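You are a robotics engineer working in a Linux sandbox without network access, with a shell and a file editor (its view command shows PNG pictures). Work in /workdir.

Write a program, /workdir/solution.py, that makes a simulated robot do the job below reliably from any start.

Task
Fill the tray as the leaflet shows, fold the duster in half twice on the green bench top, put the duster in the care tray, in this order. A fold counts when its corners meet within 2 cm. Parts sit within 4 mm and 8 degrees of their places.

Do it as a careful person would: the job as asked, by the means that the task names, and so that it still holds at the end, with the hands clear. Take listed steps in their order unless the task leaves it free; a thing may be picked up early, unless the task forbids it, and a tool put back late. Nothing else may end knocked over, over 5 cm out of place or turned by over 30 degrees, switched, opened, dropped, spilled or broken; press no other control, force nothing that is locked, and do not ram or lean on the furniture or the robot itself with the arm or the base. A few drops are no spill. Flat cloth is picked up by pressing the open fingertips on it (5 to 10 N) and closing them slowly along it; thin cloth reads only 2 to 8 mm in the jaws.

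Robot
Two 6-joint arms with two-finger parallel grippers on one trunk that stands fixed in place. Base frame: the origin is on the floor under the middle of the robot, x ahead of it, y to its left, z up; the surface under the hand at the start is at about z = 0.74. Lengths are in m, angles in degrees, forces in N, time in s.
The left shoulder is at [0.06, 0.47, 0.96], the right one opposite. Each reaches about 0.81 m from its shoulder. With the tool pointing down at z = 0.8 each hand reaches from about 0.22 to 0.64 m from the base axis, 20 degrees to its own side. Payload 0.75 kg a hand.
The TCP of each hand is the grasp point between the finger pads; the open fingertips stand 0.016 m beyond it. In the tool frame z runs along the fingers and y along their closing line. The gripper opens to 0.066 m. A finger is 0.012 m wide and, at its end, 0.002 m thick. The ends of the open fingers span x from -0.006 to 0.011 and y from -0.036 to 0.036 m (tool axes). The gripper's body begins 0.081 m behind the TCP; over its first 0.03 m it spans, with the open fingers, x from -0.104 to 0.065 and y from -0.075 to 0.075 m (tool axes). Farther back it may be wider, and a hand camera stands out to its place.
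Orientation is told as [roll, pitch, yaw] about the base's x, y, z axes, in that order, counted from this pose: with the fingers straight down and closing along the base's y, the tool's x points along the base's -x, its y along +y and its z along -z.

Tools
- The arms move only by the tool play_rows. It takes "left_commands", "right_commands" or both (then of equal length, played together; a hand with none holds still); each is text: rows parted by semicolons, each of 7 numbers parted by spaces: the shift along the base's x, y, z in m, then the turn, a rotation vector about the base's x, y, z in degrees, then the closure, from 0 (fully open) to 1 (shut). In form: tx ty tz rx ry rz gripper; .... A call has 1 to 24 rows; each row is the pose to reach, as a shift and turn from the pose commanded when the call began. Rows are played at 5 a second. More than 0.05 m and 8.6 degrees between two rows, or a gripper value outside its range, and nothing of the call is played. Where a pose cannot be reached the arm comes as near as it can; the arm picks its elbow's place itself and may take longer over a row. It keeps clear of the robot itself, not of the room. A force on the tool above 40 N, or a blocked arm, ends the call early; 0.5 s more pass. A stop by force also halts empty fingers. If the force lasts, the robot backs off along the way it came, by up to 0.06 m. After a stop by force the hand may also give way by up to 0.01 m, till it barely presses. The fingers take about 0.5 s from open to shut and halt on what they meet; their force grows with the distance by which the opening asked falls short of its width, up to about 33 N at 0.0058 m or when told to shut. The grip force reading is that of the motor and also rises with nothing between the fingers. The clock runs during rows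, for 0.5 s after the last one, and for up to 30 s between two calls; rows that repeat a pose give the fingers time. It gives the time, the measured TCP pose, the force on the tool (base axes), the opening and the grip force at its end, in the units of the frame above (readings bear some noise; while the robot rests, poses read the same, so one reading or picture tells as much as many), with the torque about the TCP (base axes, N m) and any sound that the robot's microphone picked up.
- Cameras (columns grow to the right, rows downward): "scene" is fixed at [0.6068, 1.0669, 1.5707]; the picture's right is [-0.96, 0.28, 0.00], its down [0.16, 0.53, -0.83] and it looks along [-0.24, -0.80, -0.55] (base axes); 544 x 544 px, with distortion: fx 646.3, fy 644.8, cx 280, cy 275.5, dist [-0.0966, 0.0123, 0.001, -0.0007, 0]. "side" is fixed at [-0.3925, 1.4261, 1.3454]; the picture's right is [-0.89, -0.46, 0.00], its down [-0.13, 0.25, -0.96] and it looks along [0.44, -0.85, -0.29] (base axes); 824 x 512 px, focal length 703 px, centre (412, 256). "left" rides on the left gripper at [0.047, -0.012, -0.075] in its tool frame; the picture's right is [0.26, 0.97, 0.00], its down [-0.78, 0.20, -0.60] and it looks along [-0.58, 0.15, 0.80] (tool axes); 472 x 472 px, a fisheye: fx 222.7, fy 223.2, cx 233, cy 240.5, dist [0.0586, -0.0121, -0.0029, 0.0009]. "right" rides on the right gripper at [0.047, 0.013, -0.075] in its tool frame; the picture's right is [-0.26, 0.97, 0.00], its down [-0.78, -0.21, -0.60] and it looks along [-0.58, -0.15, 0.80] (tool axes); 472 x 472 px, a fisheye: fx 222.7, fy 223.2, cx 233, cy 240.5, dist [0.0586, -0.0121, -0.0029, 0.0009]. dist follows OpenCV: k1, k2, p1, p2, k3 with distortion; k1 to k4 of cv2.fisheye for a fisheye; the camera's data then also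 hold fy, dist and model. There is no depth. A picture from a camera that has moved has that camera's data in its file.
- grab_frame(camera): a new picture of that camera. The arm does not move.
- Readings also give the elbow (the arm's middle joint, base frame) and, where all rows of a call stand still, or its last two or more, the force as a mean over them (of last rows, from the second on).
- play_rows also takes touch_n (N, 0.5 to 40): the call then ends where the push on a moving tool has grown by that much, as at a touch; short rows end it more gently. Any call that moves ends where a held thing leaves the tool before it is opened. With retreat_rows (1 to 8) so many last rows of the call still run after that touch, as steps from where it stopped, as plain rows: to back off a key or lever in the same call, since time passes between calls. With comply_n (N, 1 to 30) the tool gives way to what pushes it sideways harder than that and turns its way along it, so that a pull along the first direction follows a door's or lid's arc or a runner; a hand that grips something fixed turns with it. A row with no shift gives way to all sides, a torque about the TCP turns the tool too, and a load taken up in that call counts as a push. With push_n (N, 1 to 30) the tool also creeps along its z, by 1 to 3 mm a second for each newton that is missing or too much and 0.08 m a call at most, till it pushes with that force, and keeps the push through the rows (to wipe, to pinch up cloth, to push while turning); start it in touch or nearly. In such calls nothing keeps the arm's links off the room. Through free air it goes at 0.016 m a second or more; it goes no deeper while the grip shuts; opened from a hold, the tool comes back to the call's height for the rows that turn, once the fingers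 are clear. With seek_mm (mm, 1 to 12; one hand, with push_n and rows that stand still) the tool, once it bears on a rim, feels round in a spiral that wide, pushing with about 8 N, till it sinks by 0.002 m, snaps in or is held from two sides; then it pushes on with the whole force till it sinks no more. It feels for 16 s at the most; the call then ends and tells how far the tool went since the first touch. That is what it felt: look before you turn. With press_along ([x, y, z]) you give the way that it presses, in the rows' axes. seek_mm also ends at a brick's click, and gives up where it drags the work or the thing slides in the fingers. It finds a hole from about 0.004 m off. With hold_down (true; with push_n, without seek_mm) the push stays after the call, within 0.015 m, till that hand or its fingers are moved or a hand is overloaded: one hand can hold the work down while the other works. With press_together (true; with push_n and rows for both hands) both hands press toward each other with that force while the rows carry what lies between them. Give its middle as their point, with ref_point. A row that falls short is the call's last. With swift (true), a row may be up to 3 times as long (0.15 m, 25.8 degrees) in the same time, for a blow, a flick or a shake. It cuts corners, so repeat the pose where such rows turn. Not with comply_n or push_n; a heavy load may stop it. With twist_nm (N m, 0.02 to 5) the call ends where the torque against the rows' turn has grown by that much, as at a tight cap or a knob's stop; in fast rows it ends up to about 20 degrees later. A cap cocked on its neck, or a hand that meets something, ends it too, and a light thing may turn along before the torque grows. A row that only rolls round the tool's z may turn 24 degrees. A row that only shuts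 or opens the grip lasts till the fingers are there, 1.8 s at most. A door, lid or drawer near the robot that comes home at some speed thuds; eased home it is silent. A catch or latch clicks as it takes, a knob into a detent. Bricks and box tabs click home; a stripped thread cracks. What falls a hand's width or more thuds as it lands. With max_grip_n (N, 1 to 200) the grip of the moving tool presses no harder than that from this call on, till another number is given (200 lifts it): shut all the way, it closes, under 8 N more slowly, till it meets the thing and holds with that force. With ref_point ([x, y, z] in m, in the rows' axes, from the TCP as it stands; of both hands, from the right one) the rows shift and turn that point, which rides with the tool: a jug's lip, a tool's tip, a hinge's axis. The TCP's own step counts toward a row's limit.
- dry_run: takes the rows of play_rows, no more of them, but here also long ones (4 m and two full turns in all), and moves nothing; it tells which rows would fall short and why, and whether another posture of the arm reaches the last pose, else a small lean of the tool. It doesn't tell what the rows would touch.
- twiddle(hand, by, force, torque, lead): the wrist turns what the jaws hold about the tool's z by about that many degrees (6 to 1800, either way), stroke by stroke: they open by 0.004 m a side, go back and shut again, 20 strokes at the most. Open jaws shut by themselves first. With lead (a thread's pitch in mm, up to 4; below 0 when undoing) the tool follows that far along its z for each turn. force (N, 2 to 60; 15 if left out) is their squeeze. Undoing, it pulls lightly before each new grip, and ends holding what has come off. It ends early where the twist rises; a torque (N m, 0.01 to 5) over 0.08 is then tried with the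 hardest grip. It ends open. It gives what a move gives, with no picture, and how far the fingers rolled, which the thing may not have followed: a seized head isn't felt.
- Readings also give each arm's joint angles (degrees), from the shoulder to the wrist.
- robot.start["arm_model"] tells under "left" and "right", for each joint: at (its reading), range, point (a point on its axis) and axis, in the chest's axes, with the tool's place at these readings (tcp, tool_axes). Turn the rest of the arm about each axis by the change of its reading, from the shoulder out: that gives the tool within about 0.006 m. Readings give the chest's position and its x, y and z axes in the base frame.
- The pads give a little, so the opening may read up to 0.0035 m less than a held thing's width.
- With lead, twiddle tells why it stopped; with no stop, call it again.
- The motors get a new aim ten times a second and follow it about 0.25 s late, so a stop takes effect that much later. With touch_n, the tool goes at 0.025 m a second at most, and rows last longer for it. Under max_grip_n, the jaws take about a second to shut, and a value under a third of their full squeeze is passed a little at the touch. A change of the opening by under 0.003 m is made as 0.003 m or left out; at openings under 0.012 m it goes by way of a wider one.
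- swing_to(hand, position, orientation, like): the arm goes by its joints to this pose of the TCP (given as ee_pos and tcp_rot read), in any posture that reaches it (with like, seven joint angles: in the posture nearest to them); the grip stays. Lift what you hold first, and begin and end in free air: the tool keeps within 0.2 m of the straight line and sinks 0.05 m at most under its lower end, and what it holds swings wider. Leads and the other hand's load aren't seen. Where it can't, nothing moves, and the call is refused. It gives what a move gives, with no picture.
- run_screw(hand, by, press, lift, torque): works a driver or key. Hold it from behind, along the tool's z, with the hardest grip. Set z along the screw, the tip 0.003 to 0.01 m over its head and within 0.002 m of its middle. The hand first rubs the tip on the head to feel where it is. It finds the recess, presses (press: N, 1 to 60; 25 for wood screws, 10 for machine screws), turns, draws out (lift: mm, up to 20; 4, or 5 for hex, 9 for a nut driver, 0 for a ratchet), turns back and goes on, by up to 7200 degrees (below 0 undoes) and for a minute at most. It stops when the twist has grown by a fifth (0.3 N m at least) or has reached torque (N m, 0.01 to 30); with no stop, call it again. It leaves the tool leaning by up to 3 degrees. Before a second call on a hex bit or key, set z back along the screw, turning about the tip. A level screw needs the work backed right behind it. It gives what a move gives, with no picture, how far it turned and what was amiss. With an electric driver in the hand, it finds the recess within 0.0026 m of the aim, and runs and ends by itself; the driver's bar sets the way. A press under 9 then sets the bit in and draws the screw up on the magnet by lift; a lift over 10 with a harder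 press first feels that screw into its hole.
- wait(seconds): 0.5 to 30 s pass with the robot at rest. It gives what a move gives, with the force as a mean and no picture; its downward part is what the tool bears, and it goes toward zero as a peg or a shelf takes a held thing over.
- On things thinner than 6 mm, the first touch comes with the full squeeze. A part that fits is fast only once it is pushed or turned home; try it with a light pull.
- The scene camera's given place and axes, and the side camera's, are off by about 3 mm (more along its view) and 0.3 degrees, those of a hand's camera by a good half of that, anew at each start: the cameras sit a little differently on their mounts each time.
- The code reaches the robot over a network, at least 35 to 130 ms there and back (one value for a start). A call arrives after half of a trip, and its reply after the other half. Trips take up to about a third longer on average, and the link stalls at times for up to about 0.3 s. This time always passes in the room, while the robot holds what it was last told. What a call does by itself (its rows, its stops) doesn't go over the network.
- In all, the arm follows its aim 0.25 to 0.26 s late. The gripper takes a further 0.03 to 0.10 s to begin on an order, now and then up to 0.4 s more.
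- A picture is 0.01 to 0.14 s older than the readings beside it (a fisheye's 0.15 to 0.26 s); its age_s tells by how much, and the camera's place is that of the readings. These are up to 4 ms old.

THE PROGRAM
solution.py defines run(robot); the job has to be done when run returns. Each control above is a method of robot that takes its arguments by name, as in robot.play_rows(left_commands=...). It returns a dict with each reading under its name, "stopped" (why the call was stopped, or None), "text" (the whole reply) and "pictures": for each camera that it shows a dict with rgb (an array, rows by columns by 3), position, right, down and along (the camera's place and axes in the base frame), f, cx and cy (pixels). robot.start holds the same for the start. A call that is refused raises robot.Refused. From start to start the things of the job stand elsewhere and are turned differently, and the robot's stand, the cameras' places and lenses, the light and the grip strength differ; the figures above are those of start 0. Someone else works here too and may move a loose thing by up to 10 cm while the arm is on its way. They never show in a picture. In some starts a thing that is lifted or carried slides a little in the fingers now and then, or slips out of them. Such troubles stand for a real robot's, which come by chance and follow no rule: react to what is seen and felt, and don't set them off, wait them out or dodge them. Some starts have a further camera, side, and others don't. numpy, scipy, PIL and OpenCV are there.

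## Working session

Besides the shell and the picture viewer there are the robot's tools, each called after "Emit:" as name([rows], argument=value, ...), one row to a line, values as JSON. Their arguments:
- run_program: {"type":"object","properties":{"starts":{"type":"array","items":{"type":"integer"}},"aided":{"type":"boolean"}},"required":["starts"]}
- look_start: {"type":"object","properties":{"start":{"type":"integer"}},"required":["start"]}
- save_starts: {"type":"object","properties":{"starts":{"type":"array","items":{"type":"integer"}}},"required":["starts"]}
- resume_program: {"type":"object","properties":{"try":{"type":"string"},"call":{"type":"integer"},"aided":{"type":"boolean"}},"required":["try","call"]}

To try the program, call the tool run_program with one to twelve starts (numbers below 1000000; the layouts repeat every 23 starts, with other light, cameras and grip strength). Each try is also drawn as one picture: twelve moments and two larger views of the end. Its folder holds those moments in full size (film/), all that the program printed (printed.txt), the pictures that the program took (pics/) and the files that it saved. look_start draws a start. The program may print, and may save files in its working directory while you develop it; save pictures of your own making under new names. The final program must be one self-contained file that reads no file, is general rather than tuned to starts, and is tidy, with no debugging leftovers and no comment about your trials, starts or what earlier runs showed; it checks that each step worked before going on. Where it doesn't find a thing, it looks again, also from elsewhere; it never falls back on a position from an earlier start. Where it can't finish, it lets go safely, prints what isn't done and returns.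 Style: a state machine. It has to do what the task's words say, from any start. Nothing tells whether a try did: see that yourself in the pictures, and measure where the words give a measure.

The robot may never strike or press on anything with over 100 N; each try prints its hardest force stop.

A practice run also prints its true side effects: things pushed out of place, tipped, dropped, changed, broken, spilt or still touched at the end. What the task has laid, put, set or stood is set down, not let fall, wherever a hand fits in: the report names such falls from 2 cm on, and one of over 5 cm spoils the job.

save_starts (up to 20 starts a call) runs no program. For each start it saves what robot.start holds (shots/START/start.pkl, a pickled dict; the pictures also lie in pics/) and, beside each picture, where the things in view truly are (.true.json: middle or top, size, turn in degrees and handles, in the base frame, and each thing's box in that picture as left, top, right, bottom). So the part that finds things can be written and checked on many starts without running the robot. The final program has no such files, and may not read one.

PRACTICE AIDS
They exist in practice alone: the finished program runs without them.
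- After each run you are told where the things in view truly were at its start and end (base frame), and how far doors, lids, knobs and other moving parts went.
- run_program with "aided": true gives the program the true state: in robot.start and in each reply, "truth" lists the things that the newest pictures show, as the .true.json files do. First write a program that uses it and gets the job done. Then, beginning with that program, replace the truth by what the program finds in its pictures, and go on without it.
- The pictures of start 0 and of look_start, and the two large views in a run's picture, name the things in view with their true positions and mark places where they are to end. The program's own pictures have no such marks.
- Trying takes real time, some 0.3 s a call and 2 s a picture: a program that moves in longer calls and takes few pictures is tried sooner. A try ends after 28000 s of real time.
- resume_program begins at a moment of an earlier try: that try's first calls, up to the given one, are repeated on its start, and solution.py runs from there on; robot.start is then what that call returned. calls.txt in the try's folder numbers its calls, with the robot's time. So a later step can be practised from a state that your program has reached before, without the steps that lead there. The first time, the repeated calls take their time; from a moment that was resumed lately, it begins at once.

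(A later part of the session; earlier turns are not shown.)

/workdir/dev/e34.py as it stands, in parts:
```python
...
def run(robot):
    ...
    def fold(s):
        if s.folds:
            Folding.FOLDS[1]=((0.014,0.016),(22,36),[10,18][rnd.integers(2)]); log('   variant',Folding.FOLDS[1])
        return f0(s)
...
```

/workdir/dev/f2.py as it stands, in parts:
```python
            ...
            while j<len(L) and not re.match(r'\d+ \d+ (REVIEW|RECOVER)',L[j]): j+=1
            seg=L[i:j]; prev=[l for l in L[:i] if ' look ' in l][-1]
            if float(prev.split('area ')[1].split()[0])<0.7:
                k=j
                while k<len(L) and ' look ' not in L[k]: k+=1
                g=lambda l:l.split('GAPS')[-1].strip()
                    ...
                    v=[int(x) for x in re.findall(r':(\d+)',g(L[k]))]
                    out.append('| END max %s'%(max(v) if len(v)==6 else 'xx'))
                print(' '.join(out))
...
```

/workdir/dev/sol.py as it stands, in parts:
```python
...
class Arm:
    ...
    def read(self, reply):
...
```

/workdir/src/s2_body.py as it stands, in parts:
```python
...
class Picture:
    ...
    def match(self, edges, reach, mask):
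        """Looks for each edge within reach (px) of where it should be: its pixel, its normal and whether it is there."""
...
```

```bash
cd /workdir; cat src/s4_parts.py
```

```text
# ---------------------------------------------------------------- the states

class State(Enum):
    SURVEY = auto()
    CHOOSE = auto()
    SEARCH = auto()
    RETRIEVE = auto()
    PICK = auto()
    RELAY = auto()
    INSERT = auto()
    CHECK = auto()
    INSPECT = auto()
    REGROUP = auto()
    SPREAD = auto()
    DRAG = auto()
    HANG = auto()
    SMOOTH = auto()
    SLIDE = auto()
    FOLD = auto()
    PEEL = auto()
    REVIEW = auto()
    STOW = auto()
    CONFIRM = auto()
    UNPACK = auto()
    RECOVER = auto()
    DONE = auto()


class Filling:
    """Puts the parts into their pockets. Only the right hand reaches the tray, so the left one hands parts on by the bench."""

    # Where each hand looks from: x, y, height, yaw and lean.
    VIEWS = {"left": [(0.33, 0.42, 0.21, -15, 0), (0.52, 0.44, 0.21, 25, 10), (0.50, 0.24, 0.23, -45, 10),
                      (0.32, 0.25, 0.18, 15, -5), (0.33, 0.08, 0.21, -60, 0), (0.44, 0.03, 0.23, -20, 20)],
             "right": [(0.42, 0.0, 0.23, 25, 15), (0.33, -0.14, 0.19, 55, 0), (0.45, -0.27, 0.25, 0, 0), (0.38, -0.5, 0.25, -25, 0)]}

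    def __init__(self, body, site):
        self.body, self.site = body, site
        self.arm, self.mark, self.grasp = body.left, None, None
        self.fallen = None        # the frame of a part that is to be retrieved
        self.direct = False       # whether the planned grasp suits the pocket
        self.searches = self.tries = 0

    @property
    def part(self):
        return TRAY.POCKETS[self.site.steps[0]][0]

    @property
    def missing(self):
        """Whether fewer parts of the next kind are known to stand on the bench than the leaflet asks for."""
        return sum(mark.shape is self.part for mark in self.site.parts) < self.site.wanted.count(self.part)

    def tour(self, arm, shift=(0, 0), turned=0):
        self.body.park(self.body.other(arm))
        for x, y, height, yaw, lean in self.VIEWS[arm.side]:
            self.body.move({arm: [raised(arm.pose, 0.145), (tool(at(np.add((x, y), shift), height), yaw + turned, lean), FULL_OPEN)]}, rest=1)
            yield

    def survey(self):
        """Finds the things, and with them how the hands truly stand."""
        body, site = self.body, self.site
        for arm in body.arms:
            for _ in self.tour(arm):
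                if not arm.camera_shift.any():
                    shift = body.picture(arm).camera_shift()
                    arm.camera_shift = arm.camera_shift if shift is None else shift
                site.look(arm, hunt=arm is body.right and not site.tray and arm.pos[1] < -0.2)
        if not site.tray:
            raise Setback("the tray was not found")
        for x, height, yaw in ((0.08, 0.15, 30), (-0.03, 0.2, -20)):
            body.travel(body.right, tool(apply(site.tray.frame, [x, 0, height]), yaw, 5))
            site.look(body.right, hunt=True)
        return State.CHOOSE

    def opening(self, part):
        return min(FULL_OPEN, 2 * part.radius + 0.026)

    @staticmethod
    def room(hand, opening, obstacles):
        """How far the open gripper keeps from the obstacles, up to an ample distance."""
        near = obstacles[np.linalg.norm(obstacles[:, :2] - hand[:2, 3], axis=1) < 0.2]
        points = apply(hand, Fingers(opening).bulk())[:, None]
        aside = np.linalg.norm(points[..., :2] - near[:, :2], axis=2) - near[:, 2]
        return np.maximum(aside, points[..., 2] - BENCH_Z - near[:, 3]).min(initial=0.025)

    def grasps(self, arm, pos, leans, obstacles):
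        """The grasps of the part that stands at pos, as far as in reach, best first: the room round the fingers, and the pose."""
        rated = []
        for rank, lean in enumerate(leans):
            for side in range(-75, 76, 15):
                yaw = arm.azimuth(pos) + side
                hand = tool(pos + UP * self.part.grip + 0.003 * along(yaw), yaw, lean)
                if arm.reaches(hand) and arm.reaches(shifted(hand, UP * 0.1)):
                    room = self.room(hand, self.opening(self.part), obstacles)
                    rated.append((room - 0.00006 * abs(side) - 0.003 * rank, room, hand))
        return [r[1:] for r in sorted(rated, key=lambda r: -r[0])]

    def pocket_lean(self):
        """The least lean with which the right hand reaches the pocket."""
        seat = self.site.tray.frame @ TRAY.seat(self.site.steps[0])
        hand = lambda lean: seat @ tool(UP * (self.part.grip + 0.05), 0, lean)
        return next((lean for lean in range(0, 35, 5) if self.body.right.reaches(hand(lean))), 35)

    def choose(self):
        """Picks the next part of the leaflet, a hand and a grasp."""
        body, site = self.body, self.site
        if not site.steps:
            return State.CONFIRM if site.stowed else State.INSPECT
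        if self.missing:
            return State.SEARCH
        self.mark = mark = max((m for m in site.parts if m.shape is self.part), key=lambda m: (min(m.quality, 0.5), -m.pos[1]))
        leans = (15, 25, 35, 45, 0, 55)
        options = [(min(room, 0.012) + bonus, arm, hand, bonus > 0)
                   for arm, choice, bonus in ((body.right, [self.pocket_lean()], 0.005), (body.left, leans, 0), (body.right, leans, -0.002))
                   for room, hand in self.grasps(arm, mark.pos, choice, site.obstacles(mark))]
        for _, self.arm, self.grasp, self.direct in sorted(options, key=lambda o: -o[0])[:25]:
            body.park(body.other(self.arm))
            if body.can_reach(self.arm, self.grasp):
                return State.PICK
        raise Setback(f"the {self.part.name} is out of reach")

    def views(self, sign):
        """Pictures of the bench and the tray, first by the hand that worked last."""
        body, site = self.body, self.site
        yield site.look(self.arm)[0]
        for arm in (self.arm, body.other(self.arm)):
            if arm is body.right:
                body.park(body.left)
                yield site.view_tray(0.04, 20 * sign)
                yield site.view_tray(-0.06, -20 * sign)
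            for _ in self.tour(arm, (0.02 * sign, 0.04 * sign), 20 * sign):
                yield site.look(arm)[0]

    def search(self):
        """Looks for a missing part, each time from other places; it may have fallen over or into the tray."""
        self.searches += 1
        seat = self.site.tray.frame @ TRAY.seat(self.site.steps[0])
        for picture in self.views((-1) ** self.searches):
            if not self.missing:
                return State.CHOOSE
            self.fallen = self.site.find_fallen(picture, self.part)
            if self.fallen is not None:
                seated = dist(self.fallen[:2, 3], seat[:2, 3]) < 0.006 and tilt(self.fallen) < 45
                return State.CHECK if seated and self.searches % 2 else State.RETRIEVE
        raise Setback(f"the {self.part.name} was not found")

    def fallen_grasps(self, frame):
        """The grasps of a fallen part, best first: hand, pose, the width between the jaws, and whether it can be stood up from there.

        To stand it up, the fingers slant toward its foot; otherwise it is first taken to a better place."""
        part, obstacles, options = self.part, self.site.obstacles(seated=True), []
        top, breadth = heading(frame[:3, 2]), 2 * part.radius
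        holds = [(top + spin, lean, breadth, part.grip - 0.008) for spin in (0, 180) for lean in (0, 15, 30)]
        holds += [(top + spin, lean, part.height, part.height / 2) for spin in (90, -90) for lean in (0, 15) if part.height < FULL_OPEN - 0.01]
        holds += [(top, -35, breadth, part.grip - 0.006)] * bool(self.site.from_tray(frame[None, :2, 3])[0] > 0)
        for arm in self.body.arms:
            if tilt(frame) < 45:
                options += [(room, arm, hand, breadth, True) for room, hand in self.grasps(arm, frame[:3, 3], (15, 25, 35, 45), obstacles)[:3]]
                continue
            for yaw, lean, width, height in holds:
                hand = tool(apply(frame, UP * height) + 0.003 * along(yaw), yaw, lean)
                hand = hand @ pose(-UP * max(0.0, TIP + (0.002 - part.radius) / np.cos(np.radians(lean))))
                if abs(wrap(yaw - arm.azimuth(hand[:3, 3]))) < (150 if lean < 0 else 100) and arm.reaches(hand) and arm.reaches(shifted(hand, UP * 0.08)):
                    room = self.room(hand, min(FULL_OPEN, width + 0.022), obstacles)
                    merit = 0.02 * (lean < 0 and room > 0.006) - 0.004 * (width != breadth) - 0.00005 * abs(lean)
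                    options.append((min(room, 0.012) + merit, arm, hand, width, lean < 0))
        return [option[1:] for option in sorted(options, key=lambda option: -option[0])]

    def retrieve(self):
        """Picks up a fallen part."""
        body, site, part = self.body, self.site, self.part
        for _ in range(4):
            planned = self.fallen
            for self.arm, grasp, width, stands in self.fallen_grasps(planned):
                body.park(body.other(self.arm))
                above = tool(grasp[:3, 3] + UP * 0.15, self.arm.azimuth(grasp[:3, 3]), 10)
                body.travel(self.arm, above)
                if body.can_reach(self.arm, grasp):
                    break
            else:
                raise Setback(f"the {part.name} is out of reach")
            body.travel(self.arm, raised(grasp, 0.1), level=0.1)
            self.fallen = site.find_fallen(site.look(self.arm)[0], part)
            if self.fallen is None:
                return State.CHOOSE
            miss = offset(planned, self.fallen)
            if dist(miss[:3], 0) < 0.012 and dist(miss[3:], 0) < 15:
                grasp = self.fallen @ inverse(planned) @ grasp
                body.go({self.arm: [(shifted(grasp, UP * 0.06), min(FULL_OPEN, width + 0.022))]}, step=0.02)
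                self.seize(grasp, self.fallen, width, 0.02 + part.radius + (part.height - part.grip) * (tilt(planned) < 45))
                site.load.lying, self.direct = not stands, False
                self.carry([shifted(site.load.pose, UP * 0.05)], step=0.015)
                return State.RELAY
        raise Setback(f"the {part.name} does not keep still")

    def still_there(self, planned):
        """Looks whether the chosen part stands where the grasp was planned."""
        seen = [m for m in self.site.look(self.arm)[1] if m.shape is self.part and dist(m.pos, planned) < 0.012]
        if seen:
            self.mark = seen[0]
        return bool(seen)

    def pick(self):
        body, site, arm, part = self.body, self.site, self.arm, self.part
        planned, back = self.mark.pos, along(heading(self.grasp[:3, 1]) + 90)
        body.travel(arm, shifted(self.grasp, UP * (part.height - part.grip + 0.08) + 0.01 * back))
        seen = self.still_there(planned)
        if seen or self.mark in site.parts:
            above = shifted(self.grasp, self.mark.pos - planned + UP * (part.height - part.grip + TIP + 0.012))
            body.go({arm: [(above, self.opening(part))]}, step=0.02, rest=1)
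            seen = self.still_there(planned)
        if not seen:
            site.parts = [m for m in site.parts if m is not self.mark]
            body.go({arm: [raised(arm.pose, 0.17)]}, rest=1)
            site.look(arm)
            return State.CHOOSE
        grasp = shifted(self.grasp, self.mark.pos - planned)
        site.parts.remove(self.mark)
        self.seize(grasp, pose(self.mark.pos), 2 * part.radius, part.height - part.grip + TIP + 0.005)
        self.carry([shifted(site.load.pose, UP * 0.035)], step=0.015)
        site.look(arm)
        return State.INSERT if self.direct else State.RELAY

    def seize(self, grasp, frame, width, clearance):
        """Comes down gently on the part in this frame, from so far above the grasp, and shuts the fingers on it."""
        body, arm, part = self.body, self.arm, self.part
        body.come_down(arm, shifted(grasp, UP * clearance), within=0.002, tries=3)
        if not body.move({arm: [shifted(grasp, UP * 0.008)]}, step=0.005, touch_n=6):
            body.move({arm: [shifted(grasp, UP * 0.001)]}, step=0.004, touch_n=6)
        if tilt(frame) > 45 and arm.pos[2] > grasp[2, 3] + 0.001:
            body.move({arm: [shifted(grasp, -UP * 0.002)]}, step=0.003, touch_n=6)
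        if dist(arm.pos, grasp[:3, 3]) > 0.007:
            raise Setback(f"the fingers met something at the {part.name}")
        body.grip({arm: 0}, rest=3)
        if tilt(frame) < 45:
            frame = pose(frame[:3, 3], turn(UP * (heading(grasp[:3, 1]) - 90)))
        frame = inverse(arm.pose) @ frame
        frame[1, 3] *= width == part.height
        self.site.load = Load(arm, part, frame, width)
        if abs(arm.width - width + 0.001) > 0.005:
            raise Setback(f"the fingers missed the {part.name}")

    def carry(self, frames, **options):
        """Takes the held part through these poses."""
        load = self.site.load
        self.body.go({load.arm: [load.hand_for(frame) for frame in frames]}, rest=1, **options)
        if not load.gripped:
            raise Setback(f"the {load.part.name} slipped out of the fingers")

    def carry_over(self, frames):
        """Carries the part to these poses in turn, just clear of all that stands in the way."""
        load, obstacles = self.site.load, self.site.obstacles()
        frames = [load.pose if tilt(load.pose) > 45 else pose(load.pose[:3, 3], turn(UP * heading(load.pose[:3, 0])))] + frames
        aside = np.min([from_line(obstacles[:, :2], a[:2, 3], b[:2, 3]) for a, b in zip(frames, frames[1:])], axis=0) - obstacles[:, 2]
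        reach = load.part.radius + 0.025 + 0.6 * np.maximum(obstacles[:, 3] - 0.03, 0)
        level = obstacles[aside < reach, 3].max(initial=0.005) + 0.03
        self.carry([raised(frame, level) for frame in frames], step=0.03)

    def resting(self, spot):
        """The held part's pose on the bench at a spot. One that cannot be stood up yet lies across the arm's way."""
        load = self.site.load
        outward = load.arm.azimuth(spot)
        if not load.lying:
            return pose(spot, turn(UP * outward))
        frames = [pose(spot + UP * load.part.radius, turn(UP * (outward + side)) @ LYING) @ pose(-UP * load.part.height / 2) for side in (90, -90)]
        return max(frames, key=lambda frame: frame[:3, 2] @ load.pose[:3, 2] - 3 * load.hand_for(frame)[:3, 0] @ along(outward))

    def free_spot(self):
        """A pose for the held part on the bare bench, where its hand can leave it and it can be taken on."""
        site, load, right = self.site, self.site.load, self.body.right
        x, y = site.CELLS.T
        spots, obstacles = site.CELLS[site.bare & (x > 0.275) & (x < 0.5) & (y > -0.35) & (y < 0.2)], site.obstacles(seated=True)
        taken = np.vstack([obstacles[:, :3], np.c_[site.CELLS, 0 * x][~site.bare & (x < 0.6) & (np.abs(y + 0.07) < 0.36)]])
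        room = (np.linalg.norm(spots[:, None] - taken[:, :2], axis=2) - taken[:, 2]).min(axis=1) - load.part.radius
        score = np.minimum(room, 0.06) - 0.05 * np.linalg.norm(spots - load.pose[:2, 3], axis=1)
        lean = self.pocket_lean()
        for spot in map(at, spots[[i for i in np.argsort(-score) if room[i] > 0.01]]):
            frame = self.resting(spot)
            hand, onward = load.hand_for(frame), tool(spot + UP * (load.part.grip + 0.1), right.azimuth(spot), lean)
            if load.arm.reaches(load.hand_for(raised(frame, 0.11))) and load.arm.stretch(hand) > 0.25:
                suits = any(option[3] for option in self.fallen_grasps(frame)[:1]) if load.lying else right.stretch(onward) < right.LONGEST - 0.012
                if suits and self.room(hand, load.opening, obstacles) > 0.003:
                    return frame
        raise Setback("there is no free spot on the bench")

    def relay(self):
        """Puts the held part down where it can be taken on."""
        site, load = self.site, self.site.load
        for _ in range(3):
            spot = self.free_spot()
            self.carry_over([spot])
            site.look(load.arm)
            if from_line(site.obstacles()[:, :2], spot[:2, 3], spot[:2, 3]).min() > load.part.radius + 0.02:
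                break
        self.set_down(spot)
        site.look(load.arm)
        return State.CHOOSE

    def set_down(self, spot):
        body, site, load = self.body, self.site, self.site.load
        self.carry([shifted(spot, UP * 0.03), shifted(spot, UP * 0.012)], step=0.015)
        for _ in range(3):
            body.move({load.arm: [load.hand_for(shifted(spot, -UP * 0.008))]}, step=0.004, touch_n=4)
            if load.pose[2, 3] < spot[2, 3] + 0.004:
                break
        self.let_go(load.opening)

    def let_go(self, width):
        body, load = self.body, self.site.load
        body.grip({load.arm: width}, rest=2)
        self.site.load = None
        rise = load.part.height - load.part.grip + TIP + 0.03
        body.shift({load.arm: [UP * h for h in np.linspace(0, rise, 7)[1:]]})
        body.go({load.arm: [(raised(load.arm.pose, 0.145), FULL_OPEN)]}, rest=1)

    def seat(self):
        """Looks for the tray, from higher up if need be, and gives the pose of the part in its pocket."""
        site = self.site
        site.look(self.body.right)
        if site.tray_seen is not None:
            return site.tray_seen @ TRAY.seat(site.steps[0])
        for back in (0.08, 0.16):
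            self.carry([raised(site.load.pose, 0.12), pose(apply(site.tray.frame, [0.11 - back, 0, 0.18]))])
            site.look(self.body.right, hunt=True)
            if site.tray_seen is not None:
                return None
        raise Setback("the tray is not in sight")

    def insert(self):
        body, site, load = self.body, self.site, self.site.load
        arm = load.arm
        hover = shifted(site.tray.frame @ TRAY.seat(site.steps[0]), UP * 0.05)
        if dist(load.pose[:2, 3], hover[:2, 3]) > 0.02:
            self.carry_over([shifted(hover, -0.09 * site.tray.frame[:3, 0])])
        self.carry([hover], step=0.02)
        for attempt in range(4):
            seat = self.seat()
            if seat is None or dist(seat[:2, 3], load.pose[:2, 3]) > 0.02:
                return State.INSERT
            if attempt and dist(apply(inverse(seat), load.pose[:3, 3])[:2], 0) < 0.0007 + 0.0002 * attempt:
                break
            body.come_down(arm, load.hand_for(seat @ pose(UP * (TRAY.DEPTH + 0.004))))
        site.tray_touched = True
        rest = lambda: apply(inverse(seat), load.pose[:3, 3])[2]
        body.shift({arm: [-seat[:3, 2] * depth for depth in np.arange(0.004, rest() + 0.009, 0.004)]}, touch_n=5)
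        self.tries += 1
        if rest() > 0.0075 and load.gripped and self.tries % 3 == 0:
            body.grip({arm: 0}, rest=3, push_n=8, seek_mm=3)
        if rest() > 0.0075 or not load.gripped:
            body.shift({arm: [UP * 0.015, UP * 0.03, UP * 0.04]})
            raise Setback(f"the {load.part.name} did not go into its pocket")
        self.tries = 0
        self.let_go(min(FULL_OPEN, 2 * load.part.radius + 0.0105))
        return State.CHECK

    def is_seated(self, picture, step):
        seat = self.site.tray_seen @ TRAY.seat(step)
        fit = picture.fit(Sunk(TRAY.POCKETS[step][0]), seat, [0.002, 0.002, 0.004, 3, 3, 0.01], (5, 3, 2), picture.clear)
        miss = inverse(seat) @ fit.frame
        return fit.good(0.5, 15) and dist(miss[:3, 3], 0) < 0.004 and tilt(miss) < 6

    def unseated(self, steps):
        """Looks into the pockets of these steps; gives those in which no part stands."""
        site, arm, left = self.site, self.body.right, list(steps)
        self.body.park(self.body.left)
        for step in steps:
            x, y = TRAY.POCKETS[step][1]
            for back, aside, yaw in ((0.035, 0, 0), (0.06, -0.03, 25), (0.02, 0.03, -25)):
                if step in left:
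                    self.body.travel(arm, site.tray.frame @ tool([x - back, y + aside, 0.135], yaw, 10), level=0.13)
                    picture, _ = site.look(arm, hunt=True)
                    left = [other for other in left if site.tray_seen is None or not self.is_seated(picture, other)]
        return left

    def check(self):
        """Looks whether the part stands in its pocket."""
        step, self.arm = self.site.steps.pop(0), self.body.right
        if self.unseated([step]):
            self.site.steps.insert(0, step)
            raise Setback(f"the {self.part.name} does not stand in its pocket")
        return State.CHOOSE

    def inspect(self):
        """Looks whether all parts still stand in their pockets."""
        site, self.arm = self.site, self.body.right
        site.steps = self.unseated(site.filled)
        if site.steps:
            raise Setback(f"the {self.part.name} no longer stands in its pocket")
        return State.DONE if site.stowed else State.SPREAD

    def regroup(self):
        """After a setback: goes on with a part that is still held, or clears the hands and looks again."""
        body, site, load = self.body, self.site, self.site.load
        if load and load.gripped and abs(load.arm.width - load.width) < 0.006:
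            body.move({load.arm: [load.hand_for(raised(load.pose, 0.055))]}, step=0.02)
            return State.INSERT if self.direct else State.RELAY
        site.load = None
        if load and load.gripped:
            body.grip({load.arm: FULL_OPEN}, rest=2)
        for arm in body.arms:
            body.move({arm: [raised(arm.pose, 0.17), (raised(arm.pose, 0.17), FULL_OPEN)]}, step=0.025, rest=1)
        site.look(self.arm)
        return State.CHOOSE if site.tray else State.SURVEY

    def leave(self):
        """Puts down a part that is still held."""
        load = self.site.load
        if load and load.gripped:
            spot = self.free_spot()
            self.carry_over([spot])
            self.set_down(spot)
```

```bash
cd /workdir; sed -i "s/' look ' in l\]/' look area' in l]/; s/' look ' not in L\[k\]/' look area' not in L[k]/; s/out.append('| END max %s'%(max(v) if len(v)==6 else 'xx'))/out.append('| END '+g(L[k]))/" dev/f2.py; python dev/f2.py 067 068 079 080 084 | grep -v " SB" | sed 's/((0.014,0.016),(22,36),/(/' | cut -c1-230
```

```text
/067_0 732 pre 10:16 32:18 P 8.3 3.2 10:14 32:27 | H 10:45 20:73 21:45 30:64 31:66 32:45
/067_8 811 pre 10:11 32:14 P 2.7 2.7 10:4 32:15 | H 10:9 20:37 21:28 30:24 31:15 32:15 | END 10:5 20:23 21:18 30:5 31:1 32:19
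068_12 217 pre 21:24 30:13 P 2.4 2.7 21:26 30:9 | H 10:32 20:38 21:23 30:12 31:25 32:30 | END 10:7 20:30 21:26 30:6 31:2 32:27
068_13 154 pre 21:9 30:4 P 2.6 2.7 21:9 30:5 | H 10:16 20:16 21:4 30:9 31:18 32:19 | END 10:2 20:7 21:6 30:5 31:6 32:11
068_14 198 pre 10:7 32:9 P 2.7 2.3 10:12 32:8 | H 10:22 20:25 21:14 30:5 31:24 32:25 | END 10:20 20:24 21:10 30:4 31:20 32:22
068_15 288 pre 21:13 30:17 P 2.6 2.4 21:12 30:14 | H 10:30 20:32 21:12 30:20 31:25 32:18 | END 10:7 20:14 21:11 30:15 31:11 32:7
068_17 276 pre 10:11 32:13 P 2.4 2.4 10:12 32:10 | H 10:32 20:47 21:25 30:40 31:17 32:18 | END 10:24 20:31 21:9 30:34 31:15 32:9
068_18 225 pre 10:12 32:7 P 2.6 2.7 10:14 32:17 | H 10:20 20:30 21:28 30:33 31:24 32:23 | END 10:18 20:24 21:15 30:35 31:22 32:12
068_19 188 pre 10:1 32:4 P 2.7 2.7 10:2 32:6 | H 10:8 20:9 21:14 30:9 31:13 32:2 | END 10:1 20:3 21:4 30:5 31:4 32:5
/068_7 237 pre 10:26 32:10 P 2.5 7.0 10:26 32:5 | H 10:26 20:25 21:34 30:20 31:28 32:19 | END 10:28 20:20 21:28 30:20 31:26 32:3
/079_1 274 pre 10:5 32:4 [2.3 2.3] P 2.3 2.3 10:16 32:5 | H 10:19 20:16 21:19 30:20 31:34 32:21 | END 10:26 20:15 21:16 30:8 31:29 32:21
079_12 210 pre 21:7 30:8 [5.9 2.4] [2.7 2.7] P 2.7 2.4 21:7 30:10 | H 10:22 20:42 21:21 30:13 31:23 32:42 | END 10:5 20:10 21:9 30:12 31:16 32:18
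079_16 267 pre 21:13 30:31 [7.4 2.4] [2.6 7.0] [7.0 6.7] P 2.4 2.4 21:16 30:28 | H 10:44 20:39 21:18 30:29 31:38 32:32 | END 10:14 20:16 21:18 30:28 31:23 32:19
079_18 269 pre 21:4 30:8 [2.5 2.9] P 2.5 2.9 21:12 30:6 | H 10:15 20:30 21:20 30:11 31:5 32:22 | END 10:11 20:29 21:20 30:5 31:7 32:26
079_21 199 pre 21:23 30:6 [6.4 2.5] [6.0 2.5] [2.8 2.3] P 2.8 2.3 21:17 30:6 | H 10:51 20:45 21:24 30:28 31:25 32:25 | END 10:20 20:5 21:20 30:5 31:16 32:6
/079_6 235 pre 10:5 32:4 [2.5 2.5] P 2.5 2.5 10:5 32:7 | H 10:2 20:16 21:15 30:13 31:13 32:16 | END 10:2 20:11 21:12 30:5 31:4 32:15
/079_7 220 pre 10:2 32:1 [2.5 3.6] P 2.5 3.4 10:3 32:2 | H 10:5 20:11 21:11 30:13 31:15 32:6 | END 10:3 20:5 21:3 30:2 31:3 32:3
/080_1 215 pre 21:9 30:9 (18) [3.1 6.2] [3.1 2.9] P 3.1 2.6 21:11 30:9 | H 10:22 20:21 21:11 30:11 31:14 32:10 | END 10:18 20:12 21:15 30:10 31:17 32:6
/080_1 455 pre 10:2 32:3 (10) [2.9 2.6] P 2.9 2.6 10:6 32:3 | H 10:20 20:29 21:26 30:16 31:10 32:18 | END 10:18 20:20 21:11 30:17 31:1 32:12
080_12 272 pre 21:4 30:9 (18) [3.0 6.5] [6.2 6.2] [3.0 2.7] P 3.0 2.4 21:3 30:9 | H 10:43 20:31 21:14 30:17 31:28 32:16 | END 10:6 20:4 21:2 30:6 31:9 32:8
080_18 442 pre 21:3 30:12 (10) [2.9 2.7] P 2.9 2.7 21:11 30:11 | H 10:39 20:45 21:15 30:38 31:29 32:33 | END 10:8 20:14 21:17 30:12 31:7 32:18
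/080_2 354 pre 21:9 30:4 (18) [10.3 6.2] [9.5 2.7] [9.7 3.0] P 3.2 3.0 21:16 30:3 | H 10:14 20:30 21:23 30:2 31:12 32:29 | END 10:3 20:23 21:24 30:4 31:4 32:26
080_22 290 pre 21:2 30:10 (18) [11.0 6.5] [10.7 6.5] [10.5 7.0] P 8.8 6.5 21:3 30:8 | H 10:45 20:51 21:8 30:37 31:17 32:24 | END 10:37 20:43 21:6 30:5 31:33 32:39
080_22 551 pre 21:3 30:17 (18) [8.8 2.5] [2.7 2.5] P 2.7 2.5 21:6 30:16 | H 10:8 20:6 21:7 30:35 31:41 32:41 | END 10:8 20:9 21:7 30:5 31:12 32:14
/080_5 198 pre 21:1 30:5 (18) [2.4 7.7] [2.4 6.6] [2.4 5.9] P 2.4 2.4 21:1 30:3 | H 10:26 20:25 21:11 30:4 31:24 32:22 | END 10:9 20:24 21:23 30:4 31:8 32:26
/080_5 461 pre 21:4 30:15 (18) [6.6 2.4] [3.2 2.4] P 3.2 2.4 21:3 30:15 | H 10:39 20:41 21:9 30:18 31:51 32:55 | END 10:13 20:12 21:7 30:6 31:10 32:12
/080_6 173 pre 21:9 30:2 (18) [7.3 2.5] [9.5 8.5] [3.2 2.5] P 3.2 2.5 21:5 30:3 | H 10:20 20:18 21:5 30:15 31:13 32:13 | END 10:21 20:21 21:3 30:22 31:5 32:3
084_24 446 pre 10:4 32:2 [3.7 6.2] P 3.2 2.8 10:2 32:6 | H 10:6 20:24 21:25 30:20 31:21 32:4 | END 10:2 20:26 21:26 30:21 31:21 32:5
084_25 458 pre 10:5 32:5 [7.0 6.3] P 2.7 2.5 10:14 32:3 | H 10:30 20:40 21:22 30:23 31:9 32:25 | END 10:28 20:22 21:9 30:20 31:10 32:3
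084_28 415 pre 10:5 32:2 [7.3 7.7] [2.9 2.2] P 2.6 2.2 10:11 32:7 | H 10:30 20:31 21:28 30:28 31:20 32:9 | END 10:26 20:32 21:13 30:31 31:14 32:2
084_30 555 pre 21:7 30:8 [2.2 8.7] P 2.2 2.8 21:8 30:7 | H 10:43 20:42 21:8 30:25 31:32 32:35 | END 10:40 20:41 21:5 30:21 31:19 32:21
084_35 608 pre 21:7 30:5 [1.9 6.7] P 1.5 2.2 21:9 30:7 | H 10:51 20:44 21:13 30:17 31:51 32:45 | END 10:39 20:37 21:9 30:5 31:43 32:41
```

```bash
cd /workdir; cat > dev/f3.py <<'E'
import sys,glob,re,numpy as np
np.set_printoptions(precision=0,suppress=True,linewidth=200)
def C(l): 
    c=re.findall(r'\((-?\d+) (-?\d+) (-?\d+)\)',l); return np.array(c,float) if len(c)==4 else None
for run in sys.argv[1:]:
  for d in sorted(glob.glob('/workdir/runs/%s_*'%run)):
    try: L=open(d+'/log.txt').read().split('\n')
    except: continue
    i=0
    while i<len(L):
        if L[i].endswith(' FOLD'):
            j=i+1
            while j<len(L) and not re.match(r'\d+ \d+ (REVIEW|RECOVER)',L[j]): j+=1
            seg=L[i:j]; prev=[l for l in L[:i] if ' look area' in l][-1]
            try:
              if float(prev.split('area ')[1].split()[0])<0.7:
                c0=C([l for l in L[:i] if 'TRUE look' in l][-1]); c1=C([l for l in seg if 'TRUE pinched' in l][0]); ch=C([l for l in seg if 'TRUE hanging' in l][0]); c2=C([l for l in L[j:] if 'TRUE look' in l][0])
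                o=np.argsort(c0[:,0]); 
                ax=c0[o[2:]].mean(0)-c0[o[:2]].mean(0); ax/=np.linalg.norm(ax); ay=np.cross([0,0,1],ax)
                # order: near top, near bottom, far top, far bottom
                o=np.r_[sorted(o[:2],key=lambda k:-c0[k,2]),sorted(o[2:],key=lambda k:-c0[k,2])]
                m=c0.mean(0)
                st=' '.join('['+l.split('stroke ')[1]+']' for l in seg if ' stroke ' in l)
                e=max(np.linalg.norm(a-b) for a in c2 for b in c2)
                print(d[-11:].replace('start','').strip('/').ljust(7),L[i].split()[0],'pre',((c0-m)@ax)[o],((c0-m)@ay)[o],'pinched',((c1-m)@ax)[o],'hang z',(ch[o,2]-ch[:,2].min()),'end x',c2[o,0]-c2[:,0].min(),'y',c2[o,1]-c2[:,1].min(),'z',c2[o,2]-740,'MAX %.0f'%e,st[-11:])
            except Exception as x: pass
            i=j
        else: i+=1
E
python dev/f3.py 067 068 079 080 084 | sed 's/\.//g; s/  */ /g'
```

```text
067_8 811 pre [-152 -142 151 142] [-2 2 -6 6] pinched [-120 -118 121 111] hang z [8 8 0 7] end x [14 13 0 14] y [18 13 0 13] z [3 2 1 1] MAX 23 
068_12 217 pre [-129 -151 147 134] [ 5 -5 -1 1] pinched [-112 -133 111 103] hang z [18 0 13 15] end x [18 0 17 19] y [18 0 25 19] z [5 1 4 4] MAX 30 
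068_13 154 pre [-148 -145 145 148] [ 4 -4 -1 1] pinched [-115 -111 113 117] hang z [0 0 5 7] end x [0 0 5 2] y [10 4 0 4] z [3 2 1 1] MAX 11 
068_14 198 pre [-150 -141 143 149] [-0 0 -1 1] pinched [-125 -129 111 123] hang z [18 0 18 3] end x [14 0 18 1] y [20 3 11 0] z [3 3 1 1] MAX 24 
068_15 288 pre [-147 -144 145 147] [-6 6 6 -6] pinched [-115 -115 124 120] hang z [1 0 4 7] end x [ 6 6 0 11] y [ 0 11 12 2] z [5 4 1 1] MAX 15 
068_17 276 pre [-145 -144 145 143] [-5 5 -6 6] pinched [-115 -126 117 118] hang z [24 0 20 17] end x [20 0 23 20] y [13 0 21 28] z [2 4 1 5] MAX 34 
068_18 225 pre [-139 -151 142 148] [-1 1 -2 2] pinched [-119 -132 90 107] hang z [20 0 26 15] end x [18 0 26 17] y [ 2 0 22 17] z [4 1 7 1] MAX 35 
068_19 188 pre [-148 -144 146 146] [ 1 -1 -0 -0] pinched [-120 -119 100 101] hang z [1 0 8 5] end x [1 1 0 1] y [5 0 3 4] z [4 4 1 1] MAX 5 
068_7 237 pre [-147 -137 130 154] [-1 1 -5 5] pinched [-115 -110 104 128] hang z [11 13 24 0] end x [10 12 28 0] y [21 20 0 4] z [3 1 3 3] MAX 28 
079_1 274 pre [-144 -147 147 144] [-0 0 1 -1] pinched [-119 -120 111 120] hang z [18 0 11 0] end x [19 0 14 1] y [22 16 22 0] z [7 1 1 1] MAX 29 [23 23]
079_12 210 pre [-146 -148 146 147] [ 0 -0 4 -4] pinched [-118 -120 112 113] hang z [6 0 4 4] end x [3 0 4 6] y [15 15 12 0] z [11 3 1 1] MAX 18 ] [27 27]
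079_16 267 pre [-138 -150 139 149] [ 1 -1 15 -15] pinched [-116 -130 119 125] hang z [17 0 15 14] end x [16 0 11 13] y [16 19 28 0] z [10 2 1 1] MAX 28 ] [70 67]
079_18 269 pre [-146 -143 143 146] [-1 1 1 -1] pinched [-112 -111 115 127] hang z [24 21 19 0] end x [24 23 18 0] y [12 11 9 0] z [11 6 2 1] MAX 29 [25 29]
079_21 199 pre [-143 -150 151 142] [ 1 -1 -11 11] pinched [-116 -121 110 105] hang z [9 0 4 9] end x [3 0 3 5] y [19 16 0 20] z [5 2 0 1] MAX 20 ] [28 23]
079_6 235 pre [-148 -144 148 144] [-1 1 -1 1] pinched [-123 -117 115 112] hang z [ 0 16 10 10] end x [ 0 14 11 12] y [0 5 3 2] z [1 4 1 2] MAX 15 [25 25]
079_7 220 pre [-146 -145 146 146] [ 1 -1 1 -1] pinched [-119 -117 109 110] hang z [9 3 3 0] end x [2 3 1 0] y [3 0 4 1] z [3 2 1 1] MAX 5 [25 36]
080_1 215 pre [-146 -148 146 148] [-0 0 -4 4] pinched [-116 -117 115 115] hang z [3 0 8 0] end x [ 4 0 17 3] y [1 0 0 4] z [13 4 1 1] MAX 18 ] [31 29]
080_1 455 pre [-147 -146 148 146] [ 1 -1 -0 0] pinched [-120 -125 114 114] hang z [16 0 13 13] end x [15 0 14 14] y [ 9 0 14 8] z [13 7 3 13] MAX 20 [29 26]
080_12 272 pre [-145 -149 147 147] [-0 0 -2 2] pinched [-108 -110 113 115] hang z [10 3 4 0] end x [6 4 2 0] y [7 7 5 0] z [5 4 1 4] MAX 9 ] [30 27]
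080_18 442 pre [-146 -148 147 147] [-2 2 -1 1] pinched [-121 -121 110 121] hang z [13 18 14 0] end x [ 9 18 15 0] y [10 2 7 0] z [5 4 1 1] MAX 18 [29 27]
080_2 354 pre [-149 -147 147 149] [-2 2 -1 1] pinched [-119 -118 111 126] hang z [13 13 13 0] end x [13 14 15 0] y [19 22 18 0] z [3 1 1 3] MAX 26 ] [97 30]
080_22 290 pre [-148 -147 147 147] [ 1 -1 -0 0] pinched [-118 -118 119 118] hang z [4 0 4 7] end x [2 0 6 5] y [ 6 0 43 39] z [6 5 3 6] MAX 43 [105 70]
080_22 551 pre [-145 -146 144 147] [-2 2 -1 1] pinched [-114 -113 110 113] hang z [ 2 0 13 5] end x [ 0 0 11 7] y [0 7 7 5] z [7 6 2 3] MAX 14 ] [27 25]
080_5 198 pre [-150 -145 148 148] [-0 0 0 -0] pinched [-121 -118 113 113] hang z [ 3 1 11 0] end x [ 6 8 13 0] y [23 25 19 0] z [5 2 1 1] MAX 26 ] [24 59]
080_5 461 pre [-145 -144 145 145] [ 2 -2 -5 5] pinched [-118 -118 107 105] hang z [0 3 8 0] end x [0 3 7 4] y [ 5 0 6 11] z [12 9 2 2] MAX 13 ] [32 24]
080_6 173 pre [-149 -146 147 148] [-4 4 -0 0] pinched [-118 -115 115 117] hang z [11 9 11 0] end x [13 11 15 0] y [16 18 15 0] z [3 2 1 6] MAX 22 ] [32 25]
084_24 446 pre [-146 -145 144 146] [-2 2 1 -1] pinched [-121 -123 108 112] hang z [ 2 0 21 17] end x [ 1 0 21 17] y [ 0 2 17 14] z [2 1 1 3] MAX 26 [37 62]
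084_25 458 pre [-148 -143 144 146] [-0 0 2 -2] pinched [-122 -121 106 117] hang z [16 10 18 0] end x [10 10 19 0] y [20 17 21 0] z [2 1 1 1] MAX 28 [70 63]
084_28 415 pre [-145 -149 147 146] [ 2 -2 -1 1] pinched [-118 -126 116 110] hang z [25 0 28 27] end x [23 0 32 31] y [13 0 4 2] z [1 1 2 2] MAX 32 ] [29 22]
084_30 555 pre [-148 -145 148 146] [ 2 -2 -3 3] pinched [-122 -120 109 107] hang z [11 0 12 9] end x [13 0 20 17] y [17 0 36 36] z [5 3 1 5] MAX 41 [22 87]
084_35 608 pre [-146 -148 144 150] [-2 2 -1 1] pinched [-130 -128 105 108] hang z [10 0 26 17] end x [ 3 0 26 17] y [ 3 0 34 37] z [4 1 1 1] MAX 43 [19 67]
```

```bash
cd /workdir; cat dev/t60.py; grep -E "TRUE look| look area|^[0-9]+ [0-9]+ [A-Z]+$|press" runs/084_start32/log.txt | cut -c1-190 | tail -62
```

```text
"""bluntness of the corners of flat states"""
from data import *
import re,os
np.set_printoptions(precision=0,suppress=True,linewidth=200)
for d in sorted(glob.glob('/workdir/runs/084_*')+glob.glob('/workdir/runs/080_*')):
    run=os.path.basename(d)
    if not os.path.exists(d+'/cal.pkl'): continue
    ids=[int(l.split()[0]) for l in open(d+'/log.txt') if ' look area' in l and float(l.split()[4])>0.95]
    th=pickle.load(open(d+'/cal.pkl','rb')); st,L=calls(run); arms={h:Arm(h,st) for h in('left','right')}
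    for h,(e,c) in th.items(): arms[h].errors,arms[h].camera_shift=e,c
    out=[]; pics=[]
    for i,(n,k,r) in enumerate(L):
        if 'left_ee_pos' in r:
            for a in arms.values(): a.read(r)
        if i+2 in ids or i+1 in ids:
            pics.append(Picture(r['pictures'][k['camera']],arms[k['camera']]))
            if i+1 in ids:
                o=Outline(pics); pics=[]; out.append('%d:%s'%(i,''.join('%3.0f'%x for x in np.linalg.norm(o.corners-o.points,axis=1)*1e3)))
    print(run,' | '.join(out))
372 604 HANG
373 606    press [402. 175.]-101/0 [335. -78.]-268/0
397 652 SPREAD
403 656   TRUE look ('(230 144 741) (234 -129 741) (511 -167 746) (496 112 766)', 0.96, 0.766)
403 656    look area 1.02 stray 19 fit 13 sides [279. 272. 287. 285.] diag [373. 420.] front 232 quad [ 228. -149.  517. -172.  525.  125.  229.  147.] GAPS 
403 656 SMOOTH
411 669 SPREAD
414 672   TRUE look ('(244 144 741) (244 -134 741) (525 -156 746) (510 125 766)', 0.97, 0.766)
414 672    look area 1.03 stray 16 fit 9 sides [282. 276. 283. 290.] diag [388. 411.] front 232 quad [ 238. -148.  531. -160.  544.  137.  248.  144.] GAPS 
414 672 SMOOTH
421 683 SPREAD
424 685   TRUE look ('(257 141 741) (252 -131 741) (528 -144 745) (519 133 766)', 0.92, 0.766)
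424 685    look area 0.97 stray 15 fit 12 sides [274. 264. 287. 282.] diag [389. 393.] front 232 quad [ 249. -141.  533. -145.  554.  144.  264.  141.] GAPS 
424 685 HANG
425 687    press [496. 123.]-68/0 [ 505. -133.]-270/0
446 725 SPREAD
449 727   TRUE look ('(294 186 741) (269 -89 741) (542 -136 741) (564 154 750)', 0.94, 0.756)
449 727    look area 1.00 stray 8 fit 10 sides [274. 288. 276. 286.] diag [390. 405.] front 232 quad [ 264. -101.  551. -140.  582.  156.  301.  187.] GAPS 
449 727 SMOOTH
456 739 SPREAD
459 742   TRUE look ('(290 183 741) (272 -94 741) (550 -137 741) (564 152 750)', 0.95, 0.757)
459 742    look area 1.01 stray 9 fit 8 sides [278. 286. 280. 287.] diag [388. 411.] front 232 quad [ 264. -102.  556. -138.  582.  156.  296.  184.] GAPS 
459 742 SMOOTH
466 753 SPREAD
469 756   TRUE look ('(297 183 741) (276 -95 741) (555 -133 741) (574 159 756)', 0.97, 0.759)
469 756    look area 1.03 stray 8 fit 10 sides [277. 289. 286. 290.] diag [401. 407.] front 232 quad [ 269. -107.  561. -135.  595.  161.  302.  183.] GAPS 
469 756 HANG
470 758    press [558. 145.]-100/12 [ 531. -119.]81/4
493 807 SPREAD
496 809   TRUE look ('(277 172 741) (259 -108 741) (538 -140 741) (554 149 741)', 0.97, 0.753)
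496 809    look area 1.03 stray 11 fit 10 sides [277. 288. 278. 292.] diag [396. 406.] front 232 quad [ 251. -121.  543. -145.  575.  151.  281.  172.] GAPS 
496 809 SMOOTH
504 823 SPREAD
507 826   TRUE look ('(273 170 741) (266 -110 741) (548 -136 741) (554 150 741)', 0.97, 0.754)
507 826    look area 1.02 stray 9 fit 8 sides [279. 284. 282. 289.] diag [392. 410.] front 232 quad [ 256. -120.  551. -140.  571.  152.  277.  170.] GAPS 
507 826 SMOOTH
514 838 SPREAD
517 840   TRUE look ('(286 171 741) (270 -105 741) (550 -137 741) (567 153 741)', 0.96, 0.754)
517 840    look area 1.02 stray 11 fit 10 sides [277. 289. 280. 288.] diag [398. 404.] front 232 quad [ 264. -118.  553. -141.  586.  155.  292.  172.] GAPS 
517 840 HANG
518 842    press [320. 157.]-94/0 [ 305. -103.]-260/0
546 894 SPREAD
552 899   TRUE look ('(229 144 741) (227 -133 745) (509 -152 741) (509 135 741)', 0.93, 0.755)
552 899    look area 1.00 stray 9 fit 11 sides [280. 285. 283. 282.] diag [391. 407.] front 232 quad [ 236. -154.  513. -157.  525.  137.  232.  145.] GAPS 
552 899 SMOOTH
559 910 SPREAD
562 913   TRUE look ('(240 151 741) (234 -127 741) (516 -148 741) (520 142 741)', 0.95, 0.755)
562 913    look area 1.01 stray 14 fit 10 sides [278. 289. 280. 286.] diag [395. 405.] front 232 quad [ 242. -144.  520. -152.  538.  144.  242.  150.] GAPS 
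562 913 SMOOTH
570 926 SPREAD
573 929   TRUE look ('(241 148 741) (244 -134 742) (527 -146 741) (521 144 741)', 0.95, 0.752)
573 929    look area 1.02 stray 8 fit 7 sides [279. 287. 279. 287.] diag [393. 408.] front 232 quad [ 239. -146.  530. -150.  536.  145.  243.  148.] GAPS 
573 929 SMOOTH
580 940 SPREAD
583 943   TRUE look ('(249 149 741) (248 -133 742) (531 -145 741) (531 146 741)', 0.97, 0.751)
583 943    look area 1.02 stray 8 fit 9 sides [281. 289. 282. 285.] diag [398. 405.] front 232 quad [ 244. -143.  534. -149.  547.  148.  253.  149.] GAPS 
583 943 HANG
584 945    press [508. 129.]-86/0 [ 505. -135.]90/0
606 987 SPREAD
609 989   TRUE look ('(262 168 741) (256 -118 742) (539 -139 741) (552 155 741)', 0.98, 0.75)
609 989    look area 1.04 stray 7 fit 11 sides [281. 294. 287. 289.] diag [403. 411.] front 232 quad [ 251. -128.  544. -142.  558.  157.  265.  167.] GAPS 
609 989 SMOOTH
```

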